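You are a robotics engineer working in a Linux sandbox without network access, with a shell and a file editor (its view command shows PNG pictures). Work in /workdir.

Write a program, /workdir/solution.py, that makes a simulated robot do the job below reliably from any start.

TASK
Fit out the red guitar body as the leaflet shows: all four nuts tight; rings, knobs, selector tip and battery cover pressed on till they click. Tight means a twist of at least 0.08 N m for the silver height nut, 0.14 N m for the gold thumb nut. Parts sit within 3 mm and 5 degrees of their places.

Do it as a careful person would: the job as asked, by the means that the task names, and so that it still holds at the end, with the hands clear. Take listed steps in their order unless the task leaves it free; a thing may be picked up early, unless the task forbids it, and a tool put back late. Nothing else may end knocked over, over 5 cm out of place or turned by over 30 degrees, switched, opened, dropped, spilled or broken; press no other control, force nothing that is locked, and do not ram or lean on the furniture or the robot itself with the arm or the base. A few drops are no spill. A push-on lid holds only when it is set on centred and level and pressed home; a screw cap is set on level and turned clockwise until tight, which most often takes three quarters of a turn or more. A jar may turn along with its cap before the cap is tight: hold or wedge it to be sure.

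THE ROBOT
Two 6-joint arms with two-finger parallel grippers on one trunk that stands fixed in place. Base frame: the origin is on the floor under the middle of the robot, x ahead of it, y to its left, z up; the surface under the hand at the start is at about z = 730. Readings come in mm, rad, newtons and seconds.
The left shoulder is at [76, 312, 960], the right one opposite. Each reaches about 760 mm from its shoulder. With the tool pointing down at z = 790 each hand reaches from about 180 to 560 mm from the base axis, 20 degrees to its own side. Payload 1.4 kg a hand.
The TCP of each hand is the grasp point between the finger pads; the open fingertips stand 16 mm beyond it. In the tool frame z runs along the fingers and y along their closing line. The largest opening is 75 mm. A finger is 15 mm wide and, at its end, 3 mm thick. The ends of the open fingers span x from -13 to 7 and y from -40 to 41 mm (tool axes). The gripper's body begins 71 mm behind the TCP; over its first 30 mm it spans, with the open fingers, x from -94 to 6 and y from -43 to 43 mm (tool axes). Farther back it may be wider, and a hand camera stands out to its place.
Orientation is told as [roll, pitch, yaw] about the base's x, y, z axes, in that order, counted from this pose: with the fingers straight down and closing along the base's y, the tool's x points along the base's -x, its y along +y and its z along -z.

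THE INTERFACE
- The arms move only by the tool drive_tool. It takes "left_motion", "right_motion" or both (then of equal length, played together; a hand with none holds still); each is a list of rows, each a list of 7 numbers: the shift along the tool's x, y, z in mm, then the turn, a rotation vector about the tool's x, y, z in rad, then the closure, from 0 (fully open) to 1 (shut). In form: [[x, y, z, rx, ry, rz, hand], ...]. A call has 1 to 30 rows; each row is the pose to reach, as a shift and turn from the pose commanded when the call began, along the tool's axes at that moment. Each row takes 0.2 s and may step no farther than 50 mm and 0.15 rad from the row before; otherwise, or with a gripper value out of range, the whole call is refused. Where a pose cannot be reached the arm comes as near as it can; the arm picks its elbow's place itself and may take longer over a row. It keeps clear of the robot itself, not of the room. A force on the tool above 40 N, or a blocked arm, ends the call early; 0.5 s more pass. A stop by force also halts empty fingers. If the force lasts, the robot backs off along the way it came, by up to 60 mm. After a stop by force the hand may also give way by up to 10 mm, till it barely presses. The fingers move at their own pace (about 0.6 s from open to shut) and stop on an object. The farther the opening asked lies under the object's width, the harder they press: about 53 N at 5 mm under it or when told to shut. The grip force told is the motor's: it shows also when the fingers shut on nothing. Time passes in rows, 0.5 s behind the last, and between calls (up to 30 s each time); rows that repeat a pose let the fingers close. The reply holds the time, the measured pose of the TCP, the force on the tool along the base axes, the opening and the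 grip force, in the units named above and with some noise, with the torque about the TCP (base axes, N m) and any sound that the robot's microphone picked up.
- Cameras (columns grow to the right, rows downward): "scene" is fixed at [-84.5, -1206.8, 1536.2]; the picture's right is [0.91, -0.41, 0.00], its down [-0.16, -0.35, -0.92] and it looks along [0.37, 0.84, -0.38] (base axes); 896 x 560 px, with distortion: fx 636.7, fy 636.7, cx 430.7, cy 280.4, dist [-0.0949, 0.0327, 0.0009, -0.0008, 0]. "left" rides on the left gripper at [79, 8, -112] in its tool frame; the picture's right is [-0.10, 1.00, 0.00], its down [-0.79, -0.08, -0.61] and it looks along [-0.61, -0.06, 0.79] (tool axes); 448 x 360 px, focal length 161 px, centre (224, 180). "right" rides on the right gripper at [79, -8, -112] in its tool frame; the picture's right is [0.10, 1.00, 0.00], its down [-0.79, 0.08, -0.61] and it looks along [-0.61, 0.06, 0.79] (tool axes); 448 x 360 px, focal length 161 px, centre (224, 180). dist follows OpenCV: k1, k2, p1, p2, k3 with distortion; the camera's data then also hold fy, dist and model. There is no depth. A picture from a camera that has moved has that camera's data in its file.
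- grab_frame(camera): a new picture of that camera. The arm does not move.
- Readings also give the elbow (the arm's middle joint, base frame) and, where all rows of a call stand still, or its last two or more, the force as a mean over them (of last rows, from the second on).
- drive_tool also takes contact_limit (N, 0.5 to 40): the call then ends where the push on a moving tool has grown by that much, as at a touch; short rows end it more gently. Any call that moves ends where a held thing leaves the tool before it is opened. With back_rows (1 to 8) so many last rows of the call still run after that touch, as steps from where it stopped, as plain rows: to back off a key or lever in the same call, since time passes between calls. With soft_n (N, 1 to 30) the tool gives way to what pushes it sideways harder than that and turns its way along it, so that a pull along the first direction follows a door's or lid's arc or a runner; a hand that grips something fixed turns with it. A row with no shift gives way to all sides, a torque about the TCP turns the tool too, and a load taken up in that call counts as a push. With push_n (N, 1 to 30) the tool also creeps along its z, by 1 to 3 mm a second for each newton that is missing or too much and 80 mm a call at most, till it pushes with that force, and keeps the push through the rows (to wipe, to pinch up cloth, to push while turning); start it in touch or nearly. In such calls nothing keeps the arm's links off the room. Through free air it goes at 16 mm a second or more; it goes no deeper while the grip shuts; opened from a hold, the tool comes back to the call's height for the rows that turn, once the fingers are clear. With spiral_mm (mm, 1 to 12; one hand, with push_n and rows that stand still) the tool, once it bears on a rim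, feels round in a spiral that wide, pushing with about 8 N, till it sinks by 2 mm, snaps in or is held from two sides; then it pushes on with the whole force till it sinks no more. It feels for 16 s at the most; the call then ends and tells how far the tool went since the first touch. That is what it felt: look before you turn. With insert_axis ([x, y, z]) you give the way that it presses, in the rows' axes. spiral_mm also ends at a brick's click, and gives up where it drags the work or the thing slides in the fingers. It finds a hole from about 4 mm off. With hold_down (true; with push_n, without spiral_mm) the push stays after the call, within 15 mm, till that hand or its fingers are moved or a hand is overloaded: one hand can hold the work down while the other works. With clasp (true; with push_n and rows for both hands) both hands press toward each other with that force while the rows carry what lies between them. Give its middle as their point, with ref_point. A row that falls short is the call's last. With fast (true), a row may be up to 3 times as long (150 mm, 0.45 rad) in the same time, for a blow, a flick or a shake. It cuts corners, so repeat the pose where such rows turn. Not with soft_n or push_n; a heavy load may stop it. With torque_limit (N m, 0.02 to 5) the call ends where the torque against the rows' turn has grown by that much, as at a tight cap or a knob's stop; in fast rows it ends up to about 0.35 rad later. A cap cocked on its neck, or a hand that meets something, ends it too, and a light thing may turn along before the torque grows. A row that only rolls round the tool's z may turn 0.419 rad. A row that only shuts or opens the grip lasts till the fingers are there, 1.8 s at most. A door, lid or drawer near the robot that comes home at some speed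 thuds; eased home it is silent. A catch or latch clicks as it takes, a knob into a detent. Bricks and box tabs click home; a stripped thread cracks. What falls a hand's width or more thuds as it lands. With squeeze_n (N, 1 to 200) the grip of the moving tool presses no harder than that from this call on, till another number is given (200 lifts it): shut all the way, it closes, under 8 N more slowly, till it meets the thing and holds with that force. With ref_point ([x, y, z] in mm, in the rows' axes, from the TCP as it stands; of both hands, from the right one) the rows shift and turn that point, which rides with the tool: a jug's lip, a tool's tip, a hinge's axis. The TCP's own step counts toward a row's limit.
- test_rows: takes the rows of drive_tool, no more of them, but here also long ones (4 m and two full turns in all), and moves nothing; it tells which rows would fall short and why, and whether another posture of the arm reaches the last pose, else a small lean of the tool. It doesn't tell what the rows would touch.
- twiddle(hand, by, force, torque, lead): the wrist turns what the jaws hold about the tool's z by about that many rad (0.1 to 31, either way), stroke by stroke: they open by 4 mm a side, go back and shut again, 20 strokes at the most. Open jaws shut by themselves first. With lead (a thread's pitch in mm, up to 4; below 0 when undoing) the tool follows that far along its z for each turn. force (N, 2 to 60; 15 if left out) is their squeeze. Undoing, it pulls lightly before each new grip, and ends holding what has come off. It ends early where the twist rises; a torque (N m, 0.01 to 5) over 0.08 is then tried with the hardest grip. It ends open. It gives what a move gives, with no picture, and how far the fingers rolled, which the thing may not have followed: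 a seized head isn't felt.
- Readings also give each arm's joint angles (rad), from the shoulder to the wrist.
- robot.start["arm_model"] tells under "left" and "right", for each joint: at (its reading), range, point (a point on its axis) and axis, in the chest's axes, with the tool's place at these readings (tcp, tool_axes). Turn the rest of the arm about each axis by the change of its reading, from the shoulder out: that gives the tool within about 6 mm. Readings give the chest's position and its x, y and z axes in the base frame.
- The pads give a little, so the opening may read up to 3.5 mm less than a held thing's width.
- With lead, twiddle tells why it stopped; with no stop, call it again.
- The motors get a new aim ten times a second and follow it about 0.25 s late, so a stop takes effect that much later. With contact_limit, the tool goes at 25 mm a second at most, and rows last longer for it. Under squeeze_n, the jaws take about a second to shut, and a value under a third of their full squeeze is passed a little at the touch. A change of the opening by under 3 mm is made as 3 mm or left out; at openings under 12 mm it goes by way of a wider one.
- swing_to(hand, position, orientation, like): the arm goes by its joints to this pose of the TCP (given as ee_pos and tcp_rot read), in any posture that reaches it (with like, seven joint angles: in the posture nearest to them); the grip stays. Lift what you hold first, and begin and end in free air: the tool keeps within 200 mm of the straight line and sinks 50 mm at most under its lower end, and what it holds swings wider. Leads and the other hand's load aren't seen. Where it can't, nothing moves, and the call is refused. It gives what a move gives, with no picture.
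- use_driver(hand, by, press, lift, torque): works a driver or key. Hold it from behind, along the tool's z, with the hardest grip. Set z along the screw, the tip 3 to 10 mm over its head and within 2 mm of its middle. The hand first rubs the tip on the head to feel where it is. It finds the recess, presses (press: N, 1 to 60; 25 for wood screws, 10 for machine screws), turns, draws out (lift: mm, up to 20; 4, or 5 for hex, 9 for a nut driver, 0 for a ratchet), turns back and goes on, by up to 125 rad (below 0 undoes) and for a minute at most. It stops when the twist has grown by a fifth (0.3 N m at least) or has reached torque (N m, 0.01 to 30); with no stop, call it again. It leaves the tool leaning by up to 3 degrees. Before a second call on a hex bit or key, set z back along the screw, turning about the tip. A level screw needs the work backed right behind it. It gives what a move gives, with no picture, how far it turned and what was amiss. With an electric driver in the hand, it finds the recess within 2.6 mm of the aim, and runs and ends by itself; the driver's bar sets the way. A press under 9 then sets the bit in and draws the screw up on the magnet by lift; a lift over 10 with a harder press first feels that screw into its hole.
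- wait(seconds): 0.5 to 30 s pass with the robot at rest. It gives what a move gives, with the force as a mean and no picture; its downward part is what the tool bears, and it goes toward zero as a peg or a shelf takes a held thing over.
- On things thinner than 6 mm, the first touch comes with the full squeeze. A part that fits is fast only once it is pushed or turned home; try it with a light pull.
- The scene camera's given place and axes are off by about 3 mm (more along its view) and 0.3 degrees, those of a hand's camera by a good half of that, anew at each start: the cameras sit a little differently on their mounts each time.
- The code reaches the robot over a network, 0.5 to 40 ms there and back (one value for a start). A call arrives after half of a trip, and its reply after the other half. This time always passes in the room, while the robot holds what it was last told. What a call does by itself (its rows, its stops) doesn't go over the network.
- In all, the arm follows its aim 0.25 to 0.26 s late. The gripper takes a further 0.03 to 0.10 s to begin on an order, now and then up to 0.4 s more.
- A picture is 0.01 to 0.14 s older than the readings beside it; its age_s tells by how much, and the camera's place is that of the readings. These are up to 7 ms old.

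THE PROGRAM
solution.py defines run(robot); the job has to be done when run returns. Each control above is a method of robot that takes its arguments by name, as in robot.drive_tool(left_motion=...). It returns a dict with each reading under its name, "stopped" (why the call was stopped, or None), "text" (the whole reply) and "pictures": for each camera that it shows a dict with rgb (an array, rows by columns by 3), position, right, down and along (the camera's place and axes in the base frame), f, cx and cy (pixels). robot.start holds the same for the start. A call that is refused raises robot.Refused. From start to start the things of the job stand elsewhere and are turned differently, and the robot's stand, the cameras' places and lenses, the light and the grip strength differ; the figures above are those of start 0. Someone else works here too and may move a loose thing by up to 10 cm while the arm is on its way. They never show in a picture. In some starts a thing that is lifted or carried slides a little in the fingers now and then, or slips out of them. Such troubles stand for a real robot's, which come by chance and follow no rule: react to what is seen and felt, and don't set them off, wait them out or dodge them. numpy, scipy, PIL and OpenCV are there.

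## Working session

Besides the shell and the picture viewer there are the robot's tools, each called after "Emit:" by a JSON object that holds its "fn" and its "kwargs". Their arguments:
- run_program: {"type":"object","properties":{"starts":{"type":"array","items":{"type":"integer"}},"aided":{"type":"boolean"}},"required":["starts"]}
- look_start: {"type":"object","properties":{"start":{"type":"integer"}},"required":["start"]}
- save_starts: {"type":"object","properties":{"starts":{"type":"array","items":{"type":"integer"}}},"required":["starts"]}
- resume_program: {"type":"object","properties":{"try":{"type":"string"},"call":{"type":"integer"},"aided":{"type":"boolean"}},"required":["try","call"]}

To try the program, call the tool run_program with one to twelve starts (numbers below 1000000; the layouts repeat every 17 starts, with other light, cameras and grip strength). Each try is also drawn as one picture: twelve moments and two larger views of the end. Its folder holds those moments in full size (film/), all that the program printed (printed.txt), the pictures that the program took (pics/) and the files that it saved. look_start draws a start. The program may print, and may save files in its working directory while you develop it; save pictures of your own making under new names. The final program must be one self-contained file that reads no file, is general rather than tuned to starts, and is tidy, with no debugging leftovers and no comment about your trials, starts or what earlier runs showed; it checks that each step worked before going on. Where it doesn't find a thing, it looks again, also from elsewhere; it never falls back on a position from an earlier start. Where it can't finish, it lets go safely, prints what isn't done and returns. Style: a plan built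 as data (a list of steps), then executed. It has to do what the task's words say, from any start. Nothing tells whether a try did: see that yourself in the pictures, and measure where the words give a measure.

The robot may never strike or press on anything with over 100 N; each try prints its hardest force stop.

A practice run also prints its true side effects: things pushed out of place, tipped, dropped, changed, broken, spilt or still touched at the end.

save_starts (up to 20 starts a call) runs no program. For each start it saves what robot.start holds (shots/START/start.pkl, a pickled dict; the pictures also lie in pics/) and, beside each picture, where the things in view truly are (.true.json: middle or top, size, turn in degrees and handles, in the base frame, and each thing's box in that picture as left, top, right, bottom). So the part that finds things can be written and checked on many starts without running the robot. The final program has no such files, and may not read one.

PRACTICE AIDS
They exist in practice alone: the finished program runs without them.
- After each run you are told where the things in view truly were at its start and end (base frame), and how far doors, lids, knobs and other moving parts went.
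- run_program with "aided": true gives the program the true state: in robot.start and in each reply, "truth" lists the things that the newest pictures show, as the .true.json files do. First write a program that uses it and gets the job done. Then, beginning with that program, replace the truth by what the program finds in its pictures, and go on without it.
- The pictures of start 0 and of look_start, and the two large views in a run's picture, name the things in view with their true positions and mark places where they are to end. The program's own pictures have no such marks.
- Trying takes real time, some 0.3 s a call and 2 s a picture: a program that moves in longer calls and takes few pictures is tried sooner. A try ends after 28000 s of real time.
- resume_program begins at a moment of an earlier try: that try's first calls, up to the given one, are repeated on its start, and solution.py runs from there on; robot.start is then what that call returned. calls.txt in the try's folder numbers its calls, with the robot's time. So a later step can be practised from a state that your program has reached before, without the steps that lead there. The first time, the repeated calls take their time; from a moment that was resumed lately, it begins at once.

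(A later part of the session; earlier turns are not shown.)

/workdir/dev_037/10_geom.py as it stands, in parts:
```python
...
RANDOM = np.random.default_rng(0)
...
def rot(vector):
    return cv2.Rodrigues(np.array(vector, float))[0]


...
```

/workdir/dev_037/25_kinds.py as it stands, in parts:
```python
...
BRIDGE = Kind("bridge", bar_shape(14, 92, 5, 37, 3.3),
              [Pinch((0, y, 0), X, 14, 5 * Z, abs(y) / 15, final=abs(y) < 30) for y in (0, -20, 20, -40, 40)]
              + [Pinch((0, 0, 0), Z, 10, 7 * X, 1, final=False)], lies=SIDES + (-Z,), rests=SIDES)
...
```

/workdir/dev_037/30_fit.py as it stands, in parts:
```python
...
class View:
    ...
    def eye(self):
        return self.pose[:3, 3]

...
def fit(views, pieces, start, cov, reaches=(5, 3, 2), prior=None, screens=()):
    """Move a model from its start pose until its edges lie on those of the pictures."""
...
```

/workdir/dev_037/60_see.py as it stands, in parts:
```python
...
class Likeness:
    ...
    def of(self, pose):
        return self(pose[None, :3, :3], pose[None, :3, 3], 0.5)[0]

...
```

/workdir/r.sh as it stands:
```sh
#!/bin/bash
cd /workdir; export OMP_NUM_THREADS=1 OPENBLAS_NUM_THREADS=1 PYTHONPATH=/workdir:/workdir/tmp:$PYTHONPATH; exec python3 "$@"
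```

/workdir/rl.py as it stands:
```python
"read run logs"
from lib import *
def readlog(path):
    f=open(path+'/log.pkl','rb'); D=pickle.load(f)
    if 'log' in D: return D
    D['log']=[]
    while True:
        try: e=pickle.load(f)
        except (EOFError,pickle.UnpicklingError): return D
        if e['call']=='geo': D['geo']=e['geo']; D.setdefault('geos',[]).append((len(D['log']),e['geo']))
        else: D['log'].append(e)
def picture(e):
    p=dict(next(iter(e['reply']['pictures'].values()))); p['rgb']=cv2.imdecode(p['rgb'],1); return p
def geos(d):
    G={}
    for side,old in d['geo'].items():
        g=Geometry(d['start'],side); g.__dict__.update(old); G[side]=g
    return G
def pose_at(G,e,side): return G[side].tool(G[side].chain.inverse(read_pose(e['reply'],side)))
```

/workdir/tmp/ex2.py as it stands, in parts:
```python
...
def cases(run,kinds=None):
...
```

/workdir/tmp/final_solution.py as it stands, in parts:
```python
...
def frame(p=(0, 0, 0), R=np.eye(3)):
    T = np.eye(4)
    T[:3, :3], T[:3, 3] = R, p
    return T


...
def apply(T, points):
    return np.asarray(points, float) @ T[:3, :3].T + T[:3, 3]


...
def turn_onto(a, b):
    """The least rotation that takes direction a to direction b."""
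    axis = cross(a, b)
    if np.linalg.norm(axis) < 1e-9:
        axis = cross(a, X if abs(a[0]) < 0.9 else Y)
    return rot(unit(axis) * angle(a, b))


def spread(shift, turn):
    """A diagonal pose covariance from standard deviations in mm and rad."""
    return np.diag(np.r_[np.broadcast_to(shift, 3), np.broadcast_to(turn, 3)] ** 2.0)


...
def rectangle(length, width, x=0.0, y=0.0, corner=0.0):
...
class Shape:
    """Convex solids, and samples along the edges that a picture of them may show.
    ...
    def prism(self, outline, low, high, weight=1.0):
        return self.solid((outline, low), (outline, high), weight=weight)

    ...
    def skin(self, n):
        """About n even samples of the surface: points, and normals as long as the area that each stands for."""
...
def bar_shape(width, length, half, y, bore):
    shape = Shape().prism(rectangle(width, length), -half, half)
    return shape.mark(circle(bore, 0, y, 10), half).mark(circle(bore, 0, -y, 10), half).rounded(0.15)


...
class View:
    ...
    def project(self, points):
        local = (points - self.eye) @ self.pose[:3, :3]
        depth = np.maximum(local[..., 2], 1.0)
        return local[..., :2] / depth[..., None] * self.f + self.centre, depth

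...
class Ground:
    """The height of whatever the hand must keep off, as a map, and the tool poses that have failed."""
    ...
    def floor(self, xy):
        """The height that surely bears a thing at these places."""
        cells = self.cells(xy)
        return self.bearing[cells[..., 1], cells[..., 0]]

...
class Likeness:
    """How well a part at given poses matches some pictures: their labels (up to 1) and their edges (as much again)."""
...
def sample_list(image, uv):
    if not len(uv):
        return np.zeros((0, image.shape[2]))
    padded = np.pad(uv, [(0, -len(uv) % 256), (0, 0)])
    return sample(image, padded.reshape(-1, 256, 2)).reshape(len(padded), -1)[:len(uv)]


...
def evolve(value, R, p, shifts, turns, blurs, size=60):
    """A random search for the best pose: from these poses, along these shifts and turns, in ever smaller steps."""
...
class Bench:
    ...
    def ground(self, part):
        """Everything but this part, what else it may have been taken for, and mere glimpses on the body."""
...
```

```bash
cd /workdir && cat dev/30_fit.py | sed -n 1,148p
```

```text
# ---------------------------------------------------------------- fitting shapes to pictures


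class View:
    """A hand camera's picture, the camera's pose, and the things that hide parts of it."""

    def __init__(self, picture, pose, screens=()):
        self.rgb = np.ascontiguousarray(picture["rgb"])
        self.pixels = self.rgb.astype(np.float32)
        self.f = picture["f"]
        self.centre = np.array([picture["cx"], picture["cy"]]) - 0.5
        self.size = np.array(self.rgb.shape[1::-1])
        self.pose, self.screens, self.tensors = pose, list(screens), {}

    @property
    def eye(self):
        return self.pose[:3, 3]

    def labels(self):
        return recognise(self.rgb)

    def gold(self):
        """How much each spot of the labels has the colour of gold."""
        half = cv2.resize(self.pixels, None, fx=0.5, fy=0.5, interpolation=cv2.INTER_AREA)
        return np.clip((0.62 - (half[..., 2] + 8) / (half[..., 1] + 1)) / 0.2, 0, 1)

    def slopes(self, blur):
        """The structure tensor of the colours (xx, xy, yy), smoothed over so many pixels."""
        if blur not in self.tensors:
            dx, dy = (cv2.Sobel(self.pixels, -1, i, 1 - i, scale=0.125) for i in (1, 0))
            tensor = np.dstack([(dx * dx).sum(2), (dx * dy).sum(2), (dy * dy).sum(2)])
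            size = np.sqrt(tensor[..., :1] + tensor[..., 2:])
            ridge = (size / (cv2.dilate(size, np.ones((3, 3), np.uint8))[..., None] + 1e-3)) ** 2
            self.tensors[blur] = cv2.GaussianBlur(tensor * (ridge / (size + 12)) ** 2, (0, 0), blur)
        return self.tensors[blur]

    def move(self, change):
        """Correct the camera's pose, and with it that of the hand."""
        self.pose, self.tool = change @ self.pose, change @ self.tool
        self.screens = [(shape, change @ T) for shape, T in self.screens]

    def project(self, points):
        local = (points - self.eye) @ self.pose[:3, :3]
        depth = np.maximum(local[..., 2], 1.0)
        return local[..., :2] / depth[..., None] * self.f + self.centre, depth

    def rays(self, uv):
        xy = (np.asarray(uv, float) - self.centre) / self.f
        return unit(np.concatenate([xy, np.ones_like(xy[..., :1])], -1) @ self.pose[:3, :3].T)

    def shows(self, points, margin=2, screens=(), owners=None):
        """Which points are in the picture and not behind a screen, other than the shape that they belong to."""
        uv, depth = self.project(points)
        ok = (depth > 20) & (uv > margin).all(1) & (uv < self.size - 1 - margin).all(1)
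        for shape, T in [*self.screens, *screens]:
            ask, back = ok & np.not_equal(owners, shape), inv(T)
            if ask.any():
                ok[ask] = ~shape.blocks(apply(back, points[ask]), apply(back, self.eye))
        return ok


def sample(image, uv, how=cv2.INTER_LINEAR):
    uv = uv.astype(np.float32)
    return cv2.remap(image, uv[..., 0], uv[..., 1], how, borderMode=cv2.BORDER_REPLICATE)


def edge_evidence(view, pieces, T, reach, screens=()):
    """Look across each visible model edge for colour steps.

    pieces are (shape, pose in the model's frame). Gives the edge points, the derivative of
    their offset (px) by the model's twist, their weights, and the offsets and strengths
    of the three best steps at each.
    """
    rows, owners = [], []
    for shape, local in pieces:
        pose = T @ local
        e = shape.seen_from(apply(inv(pose), view.eye))
        rows.append(np.c_[apply(pose, e[:, :3]), e[:, 3:6] @ pose[:3, :3].T, e[:, 13:]])
        owners += [shape] * len(e)
    e = np.vstack(rows)
    e = e[view.shows(e[:, :3], 2, screens, np.array(owners, object))]
    if len(e) < 3:
        return None
    points = e[:, :3]
    uv, depth = view.project(points)
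    along = view.project(points + 0.1 * e[:, 3:6])[0] - uv
    weight = e[:, 6] * np.minimum(np.linalg.norm(along, axis=1) * 10, 1.5)
    along = unit(along)
    normal = np.c_[-along[:, 1], along[:, 0]]
    steps = np.arange(-reach - 1.5, reach + 1.6, 0.5)
    line = uv[:, None] + steps[:, None] * normal[:, None]
    profile = sum(sample(view.pixels, line + s * along[:, None], cv2.INTER_CUBIC)
                  for s in (-0.8, 0, 0.8)) / 3
    change = profile[:, 3:] - profile[:, :-3]
    steps = (steps[3:] + steps[:-3]) / 2
    size = np.where(e[:, 7:] > 0, np.maximum(change[..., 0], 0) * 1.5, np.linalg.norm(change, axis=2))
    before, middle, after = size[:, :-2], size[:, 1:-1], size[:, 2:]
    peak = np.where((middle > before) & (middle >= after), middle, 0)
    offset = steps[1:-1] + 0.25 * np.clip((after - before) / (2 * middle - before - after + 1e-3), -1, 1)
    near_best = cv2.dilate(size, np.ones((1, 11), np.uint8))[:, 1:-1]
    strength = peak ** 2 / (peak ** 2 + 18 ** 2) * np.minimum(1.6 * peak / (near_best + 1e-3), 1) ** 2
    best = np.argsort(-strength * np.exp(-0.5 * (offset / reach) ** 2), 1)[:, :3]
    pull = np.c_[normal * view.f, -((uv - view.centre) * normal).sum(1)] / depth[:, None]
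    pull = pull @ view.pose[:3, :3].T
    slope = np.c_[pull, cross(points - T[:3, 3], pull)]
    return points, slope, weight, np.take_along_axis(offset, best, 1), np.take_along_axis(strength, best, 1)


@dataclass
class Fit:
    pose: np.ndarray
    information: np.ndarray  # what the pictures alone tell of the pose
    score: float = 0.0  # the share of the visible edges that were found
    amount: float = 0.0  # how much edge was visible

    @property
    def found(self):
        return self.score * self.amount


def fit(views, pieces, start, cov, reaches=(5, 3, 2), prior=None, screens=()):
    """Move a model from its start pose until its edges lie on those of the pictures."""
    if isinstance(pieces, Shape):
        pieces = [(pieces, np.eye(4))]
    prior = start if prior is None else prior
    stiffness = np.linalg.inv(cov)
    result = Fit(start, np.zeros((6, 6)))
    for reach in reaches:
        found = [edge_evidence(view, pieces, result.pose, reach, screens) for view in views]
        found = [f for f in found if f is not None]
        if not found:
            break
        _, slope, weight, offset, strength = (np.concatenate(part) for part in zip(*found))
        home, step = twist_to(result.pose, prior), np.zeros(6)
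        for sigma in np.geomspace(0.55 * reach, max(0.2 * reach, 0.6), 6):
            match = strength * np.exp(-0.5 * ((offset - (slope @ step)[:, None]) / sigma) ** 2)
            share = match / (match.sum(1, keepdims=True) + 0.1)
            trust = weight / max(sigma, 0.8) ** 2
            information = slope.T @ (slope * (trust * share.sum(1))[:, None])
            wish = slope.T @ (trust * (share * offset).sum(1))
            step = np.linalg.solve(information + stiffness, wish + stiffness @ home)
        match = strength * np.exp(-0.5 * ((offset - (slope @ step)[:, None]) / 0.7) ** 2)
        result = Fit(nudge(result.pose, step), information, weight @ match.max(1) / weight.sum(), weight.sum())
    return result
```

```bash
cd /workdir && cat > tmp/bar.py <<'E'
from ex2 import *
def detail(w,l,h):
    s=bar_shape(14,92,5,37,3.3)
    return s.prism(rectangle(w,l),5,5+h)
D=[BRIDGE.shape,detail(8,58,2),detail(8,58,1.3)]
for i,c in enumerate(cases('037',['bridge'])):
    if i%2!=int(sys.argv[1]) or c['t'] is None or (c['t']['tilt'] or 0)>100: continue
    kind=BRIDGE; ground=Ground(c['others']); views=c['vs']; spot=c['spot']; L=Likeness(kind,views,spot); feet=np.vstack([kind.corners, kind.skin[::3]])
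    def standing(R,p,blur):
        pts=feet@R.transpose(0,2,1)+p[:,None]; p[:,2]-=(pts[...,2]-ground.floor(pts[...,:2])).min(1); return L(R,p,blur)
    out=[]
    for up in (Z,X):
        F=[]
        for q in range(2):
            R=np.array([rot(yaw*Z)@turn_onto(up,Z) for yaw in (q+np.arange(200)/200)*np.pi/2]); p=spot+RANDOM.normal(size=(200,3))*(5+.1*kind.radius)
            F.append(evolve(standing,R,p,3*np.eye(3),[.25*Z],(None,None,None,1.2,1.2,.5,.5,.5)))
        T=max(F,key=L.of)
        if up is X and T[0,2]+T[1,2]<0: T=frame(T[:3,3],rot(np.pi*Z)@T[:3,:3])
        for P in ([T] if up is Z else [T,frame(T[:3,3],rot(np.pi*Z)@T[:3,:3])]):
            fs=[fit(views,d,P,spread([1.5,1.5,.3],.015),(3,2)) for d in D]
            out.append('%.1f L%.2f '%(np.linalg.norm(P[:3,3]-c['true']),L.of(P))+' '.join('%.2f/%3.0f'%(f.score,f.found) for f in fs))
    print(c['run'][9:],len(views),'T%3d'%(c['t']['tilt'] or 0),' | '.join(out))
E
(./r.sh tmp/bar.py 0 > tmp/o0 & ./r.sh tmp/bar.py 1 > tmp/o1; wait); cat tmp/o0 tmp/o1 | sort -k4,4n -k3,3 | cut -c1-170
```

```text
210 1 T  0 1.0 L1.15 0.89/ 86 0.79/116 0.79/116 | 2.1 L0.49 0.49/ 61 0.56/ 83 0.51/ 75 | 2.1 L0.33 0.49/ 57 0.53/ 73 0.64/ 88
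210 2 T  0 0.4 L0.82 0.72/157 0.69/200 0.66/208 | 2.8 L0.26 0.55/115 0.54/136 0.51/130 | 2.8 L0.21 0.57/111 0.52/126 0.57/138
211 1 T  0 0.6 L0.95 0.79/ 77 0.73/108 0.73/108 | 2.4 L0.23 0.66/ 52 0.55/ 76 0.59/ 80 | 2.4 L0.39 0.65/ 51 0.59/ 63 0.56/ 57
211 2 T  0 0.9 L1.03 0.82/158 0.75/213 0.75/213 | 2.6 L0.28 0.64/ 99 0.50/113 0.61/121 | 2.6 L0.34 0.64/ 99 0.55/111 0.58/116
214 1 T  0 1.7 L0.75 0.69/ 72 0.63/ 94 0.63/ 94 | 2.7 L0.08 0.50/ 43 0.44/ 48 0.47/ 51 | 2.7 L0.21 0.50/ 43 0.53/ 59 0.51/ 56
214 2 T  0 1.7 L0.68 0.68/136 0.62/179 0.63/179 | 2.9 L0.07 0.42/ 71 0.41/ 87 0.42/ 88 | 2.9 L0.17 0.42/ 71 0.50/106 0.47/ 99
219 1 T  0 0.6 L0.91 0.65/ 91 0.67/129 0.68/131 | 2.1 L0.53 0.67/ 90 0.59/ 93 0.59/ 94 | 2.1 L0.34 0.71/ 87 0.63/ 92 0.70/101
219 2 T  0 0.7 L0.91 0.70/167 0.69/229 0.69/230 | 2.3 L0.31 0.55/113 0.49/127 0.47/119 | 2.3 L0.26 0.56/110 0.52/124 0.58/138
222 1 T  0 1.2 L1.01 0.83/ 87 0.77/123 0.77/123 | 2.0 L0.33 0.72/ 62 0.62/ 69 0.64/ 71 | 2.0 L0.42 0.72/ 62 0.62/ 69 0.56/ 62
222 2 T  0 1.0 L0.82 0.79/161 0.69/205 0.69/204 | 2.9 L0.20 0.59/ 99 0.46/100 0.54/116 | 2.9 L0.29 0.59/ 99 0.54/117 0.48/103
223 1 T  0 0.5 L0.83 0.61/ 76 0.52/ 90 0.52/ 90 | 3.0 L0.08 0.48/ 58 0.47/ 67 0.46/ 65 | 3.0 L0.28 0.47/ 62 0.43/ 68 0.43/ 69
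223 2 T  0 0.2 L0.85 0.70/143 0.61/172 0.62/174 | 2.0 L0.06 0.41/ 72 0.42/ 91 0.42/ 90 | 2.0 L0.21 0.41/ 78 0.43/ 98 0.41/ 95
226 1 T  0 0.5 L0.83 0.57/ 67 0.53/ 92 0.53/ 91 | 2.1 L0.30 0.59/ 57 0.53/ 67 0.49/ 61 | 2.1 L0.24 0.59/ 57 0.58/ 70 0.54/ 65
226 1 T  0 40.0 L0.07 0.43/ 55 0.41/ 77 0.40/ 76 | 52.3 L-0.31 0.37/ 35 0.35/ 43 0.30/ 36 | 52.3 L-0.33 0.37/ 35 0.31/ 38 0.33/ 40
226 2 T  0 0.7 L0.77 0.62/132 0.54/178 0.54/179 | 2.6 L0.27 0.47/ 84 0.48/113 0.42/ 99 | 2.6 L0.25 0.47/ 84 0.44/105 0.44/105
226 2 T  0 69.9 L-0.20 0.34/ 76 0.32/103 0.32/103 | 70.0 L-0.29 0.37/ 66 0.34/ 78 0.31/ 72 | 70.0 L-0.32 0.37/ 66 0.36/ 83 0.34/ 76
226 3 T  0 0.6 L0.74 0.59/186 0.53/256 0.53/260 | 2.1 L0.26 0.52/138 0.48/166 0.47/163 | 2.1 L0.29 0.52/138 0.53/185 0.55/189
228 1 T  0 0.4 L0.89 0.65/ 63 0.67/ 99 0.67/ 99 | 2.4 L0.21 0.59/ 46 0.40/ 55 0.53/ 70 | 2.4 L0.39 0.58/ 46 0.47/ 52 0.50/ 51
228 2 T  0 0.2 L0.95 0.71/137 0.66/188 0.67/190 | 2.7 L0.23 0.56/ 87 0.47/ 95 0.54/108 | 2.7 L0.32 0.56/ 87 0.46/ 93 0.52/104
229 1 T  0 0.8 L0.72 0.58/ 54 0.55/ 75 0.55/ 75 | 2.2 L0.21 0.56/ 43 0.53/ 52 0.51/ 50 | 2.2 L0.10 0.56/ 43 0.55/ 53 0.55/ 53
229 2 T  0 0.7 L0.71 0.59/114 0.53/148 0.53/148 | 2.1 L0.16 0.49/ 78 0.45/ 93 0.44/ 89 | 2.1 L0.14 0.49/ 78 0.49/100 0.51/104
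230 1 T  0 0.7 L0.92 0.77/ 80 0.62/ 98 0.62/ 98 | 2.1 L0.33 0.65/ 82 0.57/ 86 0.68/101 | 2.1 L0.49 0.63/ 86 0.62/100 0.61/ 99
230 2 T  0 0.7 L0.85 0.79/153 0.65/189 0.65/190 | 2.0 L0.25 0.53/106 0.57/136 0.56/137 | 2.0 L0.35 0.52/111 0.56/145 0.52/134
234 1 T  0 2.2 L0.99 0.82/ 93 0.78/134 0.77/133 | 3.8 L0.36 0.62/ 57 0.61/ 74 0.51/ 62 | 3.8 L0.25 0.62/ 57 0.50/ 59 0.62/ 74
234 2 T  0 2.1 L0.98 0.79/166 0.75/237 0.75/237 | 3.8 L0.35 0.62/108 0.59/132 0.54/121 | 3.8 L0.29 0.62/108 0.52/116 0.58/129
235 1 T  0 0.5 L1.12 0.75/106 0.77/130 0.72/146 | 2.2 L0.25 0.61/ 80 0.59/ 92 0.64/100 | 2.2 L0.42 0.49/ 70 0.58/ 84 0.44/ 61
235 2 T  0 0.4 L0.94 0.74/176 0.70/245 0.70/248 | 2.4 L0.27 0.45/ 96 0.46/121 0.45/117 | 2.4 L0.31 0.44/100 0.47/103 0.50/109
229 1 T 90 196.5 L-0.33 0.32/ 37 0.25/ 44 0.25/ 43 | 195.5 L-0.20 0.41/ 41 0.30/ 38 0.32/ 40 | 195.5 L-0.20 0.41/ 41 0.36/ 46 0.36/ 45
229 1 T 90 2.1 L-0.27 0.44/ 50 0.31/ 53 0.32/ 55 | 1.2 L-0.08 0.75/ 69 0.65/ 78 0.69/ 82 | 1.2 L-0.05 0.75/ 69 0.58/ 70 0.57/ 69
229 1 T 90 2.1 L-0.28 0.62/ 73 0.46/ 82 0.46/ 82 | 1.0 L0.01 0.82/ 79 0.70/ 87 0.67/ 83 | 1.0 L0.01 0.82/ 79 0.64/ 80 0.66/ 82
229 1 T 90 2.2 L-0.04 0.55/ 66 0.50/ 87 0.50/ 87 | 0.6 L0.10 0.69/ 67 0.64/ 81 0.54/ 68 | 0.6 L0.15 0.69/ 67 0.59/ 73 0.65/ 80
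229 1 T 90 2.3 L-0.23 0.60/ 70 0.46/ 82 0.47/ 83 | 0.8 L0.10 0.84/ 81 0.71/ 88 0.70/ 87 | 0.8 L0.09 0.84/ 81 0.65/ 81 0.68/ 85
229 1 T 90 2.5 L0.16 0.39/ 39 0.41/ 58 0.41/ 58 | 1.5 L0.14 0.69/ 56 0.58/ 60 0.64/ 65 | 1.5 L0.17 0.69/ 56 0.54/ 57 0.63/ 65
229 1 T 90 2.6 L-0.31 0.50/ 60 0.41/ 74 0.41/ 74 | 0.6 L0.13 0.82/ 80 0.67/ 85 0.69/ 86 | 0.6 L0.12 0.82/ 80 0.64/ 81 0.72/ 90
229 1 T 90 2.7 L-0.77 0.45/ 46 0.41/ 61 0.42/ 62 | 0.9 L-0.36 0.71/ 59 0.69/ 74 0.67/ 71 | 0.9 L-0.35 0.69/ 60 0.59/ 66 0.59/ 65
229 1 T 90 2.8 L-0.17 0.55/ 59 0.44/ 68 0.44/ 69 | 0.7 L-0.04 0.71/ 63 0.69/ 79 0.62/ 70 | 0.7 L-0.03 0.71/ 63 0.55/ 63 0.58/ 65
229 1 T 90 2.8 L0.10 0.42/ 40 0.46/ 64 0.46/ 65 | 1.1 L0.16 0.63/ 58 0.65/ 75 0.65/ 72 | 1.1 L0.28 0.63/ 60 0.58/ 67 0.67/ 67
229 1 T 90 2.9 L-0.32 0.46/ 52 0.32/ 56 0.33/ 57 | 1.3 L-0.10 0.73/ 69 0.70/ 84 0.72/ 87 | 1.3 L-0.08 0.73/ 69 0.58/ 71 0.64/ 77
229 1 T 90 3.5 L0.27 0.47/ 56 0.45/ 79 0.45/ 78 | 5.9 L0.15 0.65/ 62 0.64/ 77 0.56/ 68 | 5.9 L0.23 0.65/ 62 0.58/ 71 0.62/ 75
229 1 T 90 3.8 L-0.55 0.41/ 37 0.33/ 48 0.35/ 52 | 0.4 L-0.22 0.74/ 55 0.67/ 71 0.68/ 64 | 0.4 L-0.20 0.74/ 55 0.60/ 65 0.59/ 62
229 1 T 90 5.8 L0.18 0.46/ 45 0.47/ 67 0.48/ 67 | 0.1 L0.29 0.83/ 70 0.56/ 61 0.60/ 64 | 0.1 L0.28 0.83/ 70 0.78/ 83 0.77/ 82
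229 1 T 90 5.9 L0.56 0.49/ 43 0.49/ 64 0.49/ 64 | 1.0 L0.28 0.65/ 50 0.55/ 55 0.58/ 57 | 1.0 L0.22 0.65/ 50 0.69/ 67 0.66/ 64
229 1 T 90 6.4 L0.12 0.44/ 50 0.44/ 74 0.44/ 74 | 0.5 L0.15 0.68/ 68 0.66/ 85 0.61/ 77 | 0.5 L0.18 0.68/ 67 0.57/ 73 0.60/ 76
229 1 T 90 6.5 L0.54 0.53/ 47 0.54/ 70 0.54/ 69 | 0.8 L0.31 0.66/ 50 0.56/ 54 0.60/ 58 | 0.8 L0.26 0.66/ 50 0.68/ 66 0.67/ 64
229 2 T 90 3.2 L0.24 0.35/ 66 0.39/105 0.38/103 | 1.3 L0.17 0.69/109 0.59/120 0.59/118 | 1.3 L0.18 0.69/109 0.62/124 0.63/126
229 2 T 90 3.3 L0.41 0.46/ 90 0.48/136 0.48/134 | 1.2 L0.22 0.68/110 0.62/130 0.58/120 | 1.2 L0.24 0.68/110 0.62/129 0.66/137
229 2 T 90 3.9 L0.27 0.40/ 89 0.39/126 0.38/125 | 0.9 L0.19 0.65/121 0.61/146 0.58/136 | 0.9 L0.21 0.65/120 0.57/136 0.59/141
```

```bash
cd /workdir && cat > tmp/bar2.py <<'E'
from ex2 import *
def teeth(w,h,pitch=10.4,l=8):
    s=Shape()
    for y in (np.arange(6)-2.5)*pitch: s.prism(rectangle(w,l,0,y),5,5+h)
    return s
D=[Shape().prism(rectangle(8,60),5,7),Shape().prism(rectangle(6,60),5,7.5),teeth(8,2),teeth(6,2.5),teeth(8,3)]
def strip(v,P,h):
    "how unlike the ground beyond it the strip over the top is, in the middle against at the ends"
    def col(ys,z):
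        pts=apply(P,np.array([[x,y,z] for y in ys for x in (-2,0,2)],float)); return sample_list(v.pixels,v.project(pts)[0]).reshape(len(ys),-1)
    mid=np.linspace(-27,27,40); c=col(mid,5+h); return np.abs(np.diff(c[::2],axis=0)).mean()
for i,c in enumerate(cases('037',['bridge'])):
    if i%2!=int(sys.argv[1]) or c['t'] is None or not 60<(c['t']['tilt'] or 0)<100: continue
    kind=BRIDGE; ground=Ground(c['others']); views=c['vs']; spot=c['spot']; L=Likeness(kind,views,spot); feet=np.vstack([kind.corners, kind.skin[::3]])
    def standing(R,p,blur):
        pts=feet@R.transpose(0,2,1)+p[:,None]; p[:,2]-=(pts[...,2]-ground.floor(pts[...,:2])).min(1); return L(R,p,blur)
    F=[]
    for q in range(2):
        R=np.array([rot(yaw*Z)@turn_onto(X,Z) for yaw in (q+np.arange(200)/200)*np.pi/2]); p=spot+RANDOM.normal(size=(200,3))*(5+.1*kind.radius)
        F.append(evolve(standing,R,p,3*np.eye(3),[.25*Z],(None,None,None,1.2,1.2,.5,.5,.5)))
    T=max(F,key=L.of)
    if np.linalg.norm(T[:3,3]-c['true'])>20: continue
    if T[0,2]<0: T=frame(T[:3,3],rot(np.pi*Z)@T[:3,:3])
    T=fit(views,kind.shape,T,spread([1.5,1.5,.3],.015),(3,2)).pose; U=frame(T[:3,3],rot(np.pi*Z)@T[:3,:3])
    r=[[fit(views,d,P,spread(.3,.003),(2,),screens=[(kind.shape,P)]).score for d in D] for P in (T,U)]
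    s=[[sum(strip(v,P,h) for v in views) for h in (1,1.5,2)] for P in (T,U)]
    print([v.n for v in views],T[:2,2].round(1),np.subtract(*r).round(2),np.log(np.divide(*s)).round(2))
E
(./r.sh tmp/bar2.py 0 > tmp/o0 & ./r.sh tmp/bar2.py 1 > tmp/o1; wait); cat tmp/o0 tmp/o1 | sort | cut -c1-170
```

```text
[568, 571] [ 1. -0.] [-0.2  -0.05 -0.14  0.01  0.24] [0.17 0.17 0.11]
[568] [ 1. -0.] [-0.14 -0.05 -0.04  0.    0.14] [-0.06 -0.27 -0.42]
[586, 589] [ 1. -0.] [-0.1   0.03 -0.1   0.04  0.1 ] [0.14 0.07 0.07]
[586] [ 1. -0.] [-0.22 -0.12 -0.14 -0.06  0.04] [ 0.07 -0.11 -0.07]
[589] [ 1. -0.] [-0.37  0.11 -0.14 -0.05  0.24] [0.28 0.77 1.02]
[592] [ 1. -0.] [0.15 0.19 0.21 0.29 0.29] [0.84 1.01 0.64]
[607, 609] [1. 0.] [0.   0.04 0.03 0.11 0.2 ] [0.07 0.57 0.81]
[607] [ 1. -0.] [-0.05  0.04 -0.12 -0.1   0.04] [0.08 0.57 0.74]
[622] [ 1. -0.] [-0.1  -0.09 -0.09 -0.06  0.02] [-0.35 -0.66 -0.89]
[625] [ 1. -0.] [0.03 0.06 0.1  0.14 0.11] [0.79 0.58 0.41]
[628] [ 1. -0.] [0.11 0.15 0.08 0.18 0.15] [0.18 0.66 0.94]
[644] [ 1. -0.] [-0.15 -0.01 -0.07  0.05  0.41] [0.  0.1 0.2]
[647] [ 1. -0.] [0.19 0.18 0.28 0.3  0.27] [1.07 0.89 0.65]
[650] [ 1. -0.] [0.34 0.78 0.34 0.68 0.62] [0.34 0.64 0.82]
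[667] [ 1. -0.] [-0.27 -0.11 -0.1   0.    0.42] [0.99 0.61 0.08]
[670] [ 1. -0.] [ 0.05 -0.1   0.1  -0.02  0.06] [ 0.27  0.06 -0.05]
[683] [ 1. -0.] [0.28 0.51 0.07 0.32 0.29] [0.76 0.5  0.4 ]
[703] [ 1. -0.] [-0.08  0.06  0.1   0.15  0.17] [0.46 0.25 0.4 ]
[706] [ 1. -0.] [0.05 0.52 0.19 0.52 0.51] [0.85 0.74 0.58]
```

```bash
cd /workdir && sed -i 's/^D=\[.*/D=[Shape().prism(rectangle(8,60),5,8),Shape().prism(rectangle(8,60),5,8.5),teeth(8,3),teeth(8,3.5),teeth(6,3.5),teeth(8,4),teeth(10,3)]/' tmp/bar2.py; (./r.sh tmp/bar2.py 0 > tmp/o0 & ./r.sh tmp/bar2.py 1 > tmp/o1; wait); cat tmp/o0 tmp/o1 | sort | cut -c1-80; cat tmp/sub.py; cat tmp/smoke.py | head -40
```

```text
[568, 571] [ 1. -0.] [0.19 0.28 0.24 0.33 0.35 0.24 0.18] [0.17 0.17 0.11]
[568] [ 1. -0.] [0.09 0.17 0.14 0.19 0.14 0.24 0.09] [-0.06 -0.27 -0.42]
[586, 589] [ 1. -0.] [0.05 0.05 0.1  0.12 0.14 0.13 0.14] [0.14 0.07 0.07]
[586] [ 1. -0.] [0.02 0.13 0.04 0.13 0.1  0.23 0.08] [ 0.07 -0.11 -0.07]
[589] [ 1. -0.] [0.24 0.19 0.24 0.24 0.32 0.19 0.23] [0.28 0.77 1.02]
[592] [ 1. -0.] [0.24 0.22 0.29 0.26 0.36 0.23 0.2 ] [0.84 1.01 0.64]
[607, 609] [1. 0.] [0.16 0.24 0.2  0.29 0.3  0.27 0.14] [0.07 0.57 0.81]
[607] [ 1. -0.] [0.09 0.14 0.04 0.12 0.07 0.04 0.04] [0.08 0.57 0.74]
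[622] [ 1. -0.] [0.05 0.16 0.02 0.08 0.08 0.12 0.  ] [-0.35 -0.66 -0.89]
[625] [ 1. -0.] [-0.   -0.05  0.11  0.09  0.13  0.04  0.07] [0.79 0.58 0.41]
[628] [ 1. -0.] [0.14 0.13 0.15 0.17 0.23 0.08 0.08] [0.18 0.66 0.94]
[644] [ 1. -0.] [0.48 0.49 0.41 0.42 0.41 0.36 0.4 ] [0.  0.1 0.2]
[647] [ 1. -0.] [0.13 0.11 0.27 0.26 0.29 0.19 0.22] [1.07 0.89 0.65]
[650] [ 1. -0.] [0.73 0.66 0.62 0.59 0.61 0.5  0.58] [0.34 0.64 0.82]
[667] [ 1. -0.] [0.45 0.48 0.42 0.44 0.44 0.41 0.41] [0.99 0.61 0.08]
[670] [ 1. -0.] [-0.   -0.04  0.06  0.03  0.04  0.04  0.03] [ 0.27  0.06 -0.05]
[683] [ 1. -0.] [0.49 0.52 0.29 0.29 0.28 0.27 0.3 ] [0.76 0.5  0.4 ]
[703] [ 1. -0.] [0.06 0.02 0.17 0.16 0.16 0.15 0.14] [0.46 0.25 0.4 ]
[706] [ 1. -0.] [0.51 0.47 0.51 0.47 0.47 0.4  0.49] [0.85 0.74 0.58]
def sub(f,*pairs):
    f='/workdir/'+f; s=open(f).read()
    for a,b in zip(pairs[::2],pairs[1::2]):
        assert s.count(a)==1,(f,a,s.count(a)); s=s.replace(a,b)
    open(f,'w').write(s)
def between(f,a,b,new):
    f='/workdir/'+f; s=open(f).read(); assert s.count(a)==1,(f,a,s.count(a)); i=s.index(a); j=s.index(b,i) if b else len(s)
    open(f,'w').write(s[:i]+new+s[j:])
"runs the fitting code against a perfect arm"
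from rl import *
import lib
d=readlog('/workdir/runs/029_start119'); G=geos(d)
class R:
    start=d['start']; truth=None
    class Refused(Exception): pass
    def __init__(s): s.T={k:read_pose(s.start,k) for k in G}; s.w={k:75. for k in G}; s.rows=s.calls=0; s.tq=0; s.heard=None; s.part=20
    def rep(s):
        r={'stopped':None,'text':'','heard':s.heard}; s.heard=None; s.calls+=1
        for k,T in s.T.items(): r.update({k+'_ee_pos':T[:3,3].tolist(),k+'_tcp_rot':Rotation.from_matrix(T[:3,:3]@DOWN).as_euler('xyz').tolist(),k+'_width':s.w[k],k+'_joint angles':[0]*7,k+'_ft_force':[0,0,0],k+'_wrist_torque':[0,0,s.tq() if s.tq else 0.]})
        return r
    def drive_tool(s,**kw):
        k='left' if 'left_motion' in kw else 'right'; rows=np.array(kw[k+'_motion']); P=[np.eye(4)]+[frame(r[:3],rot(r[3:6])) for r in rows]
        m=np.array([twist_to(a,b) for a,b in zip(P,P[1:])]); assert np.linalg.norm(m[:,:3],axis=1).max()<50 and np.linalg.norm(m[:,3:],axis=1).max()<.15
        s.T[k]=s.T[k]@P[-1]; s.rows+=len(rows); s.w[k]=max(s.part-1.3,75*(1-rows[-1,6])); return s.rep()
    def swing_to(s,**kw): return s.rep()
lib.last_stop=lib.truth_only=lib.against_truth=lambda *a:''
r=R(); b=Bench(r)
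for h in b.hands: h.geometry.body=G[h.side].body; h.geometry.errors=np.r_[G[h.side].errors,0,0,0]; h.ground=b.bare; h.travel(PARKED,0)
b.look=b.look_at_body=lambda h:None; b.refit_load=lambda *a:0.; b.refit_base=lambda h,v,p:p.pose; b.inspect=lambda p,home:home
press=Hand.press
def press2(h,*a): r.heard='snap'; press(h,*a)
Hand.press=press2
def fetch(step,goal):
    part=Part(step.kind,resting(step.kind,np.eye(3),np.array([-200.,-130,-36]))); b.parts.append(part)
    m=plan_move(b.hands,b.ground(part),part,step,goal,None,1e3); b.use(m.hand); m.hand.travel(raised(m.tool,40)); r.part=m.width
    b.chart=Chart(b.bare,m.hand.geometry.body); b.pick(part,m); return m.hand
b.fetch=fetch
PLAN[4].entry=PLAN[5].entry=7; b.reject=lambda *a:print('reject')
for step in PLAN[3:]:
    n=r.rows,r.calls; r.tq=lambda:.5 if step.thread and b.parts[-1].turned>37.7 else 0.
    b.recover=lambda:1/0; do_step(b,step); print(step.kind.name,r.rows-n[0],r.calls-n[1],flush=True)
```

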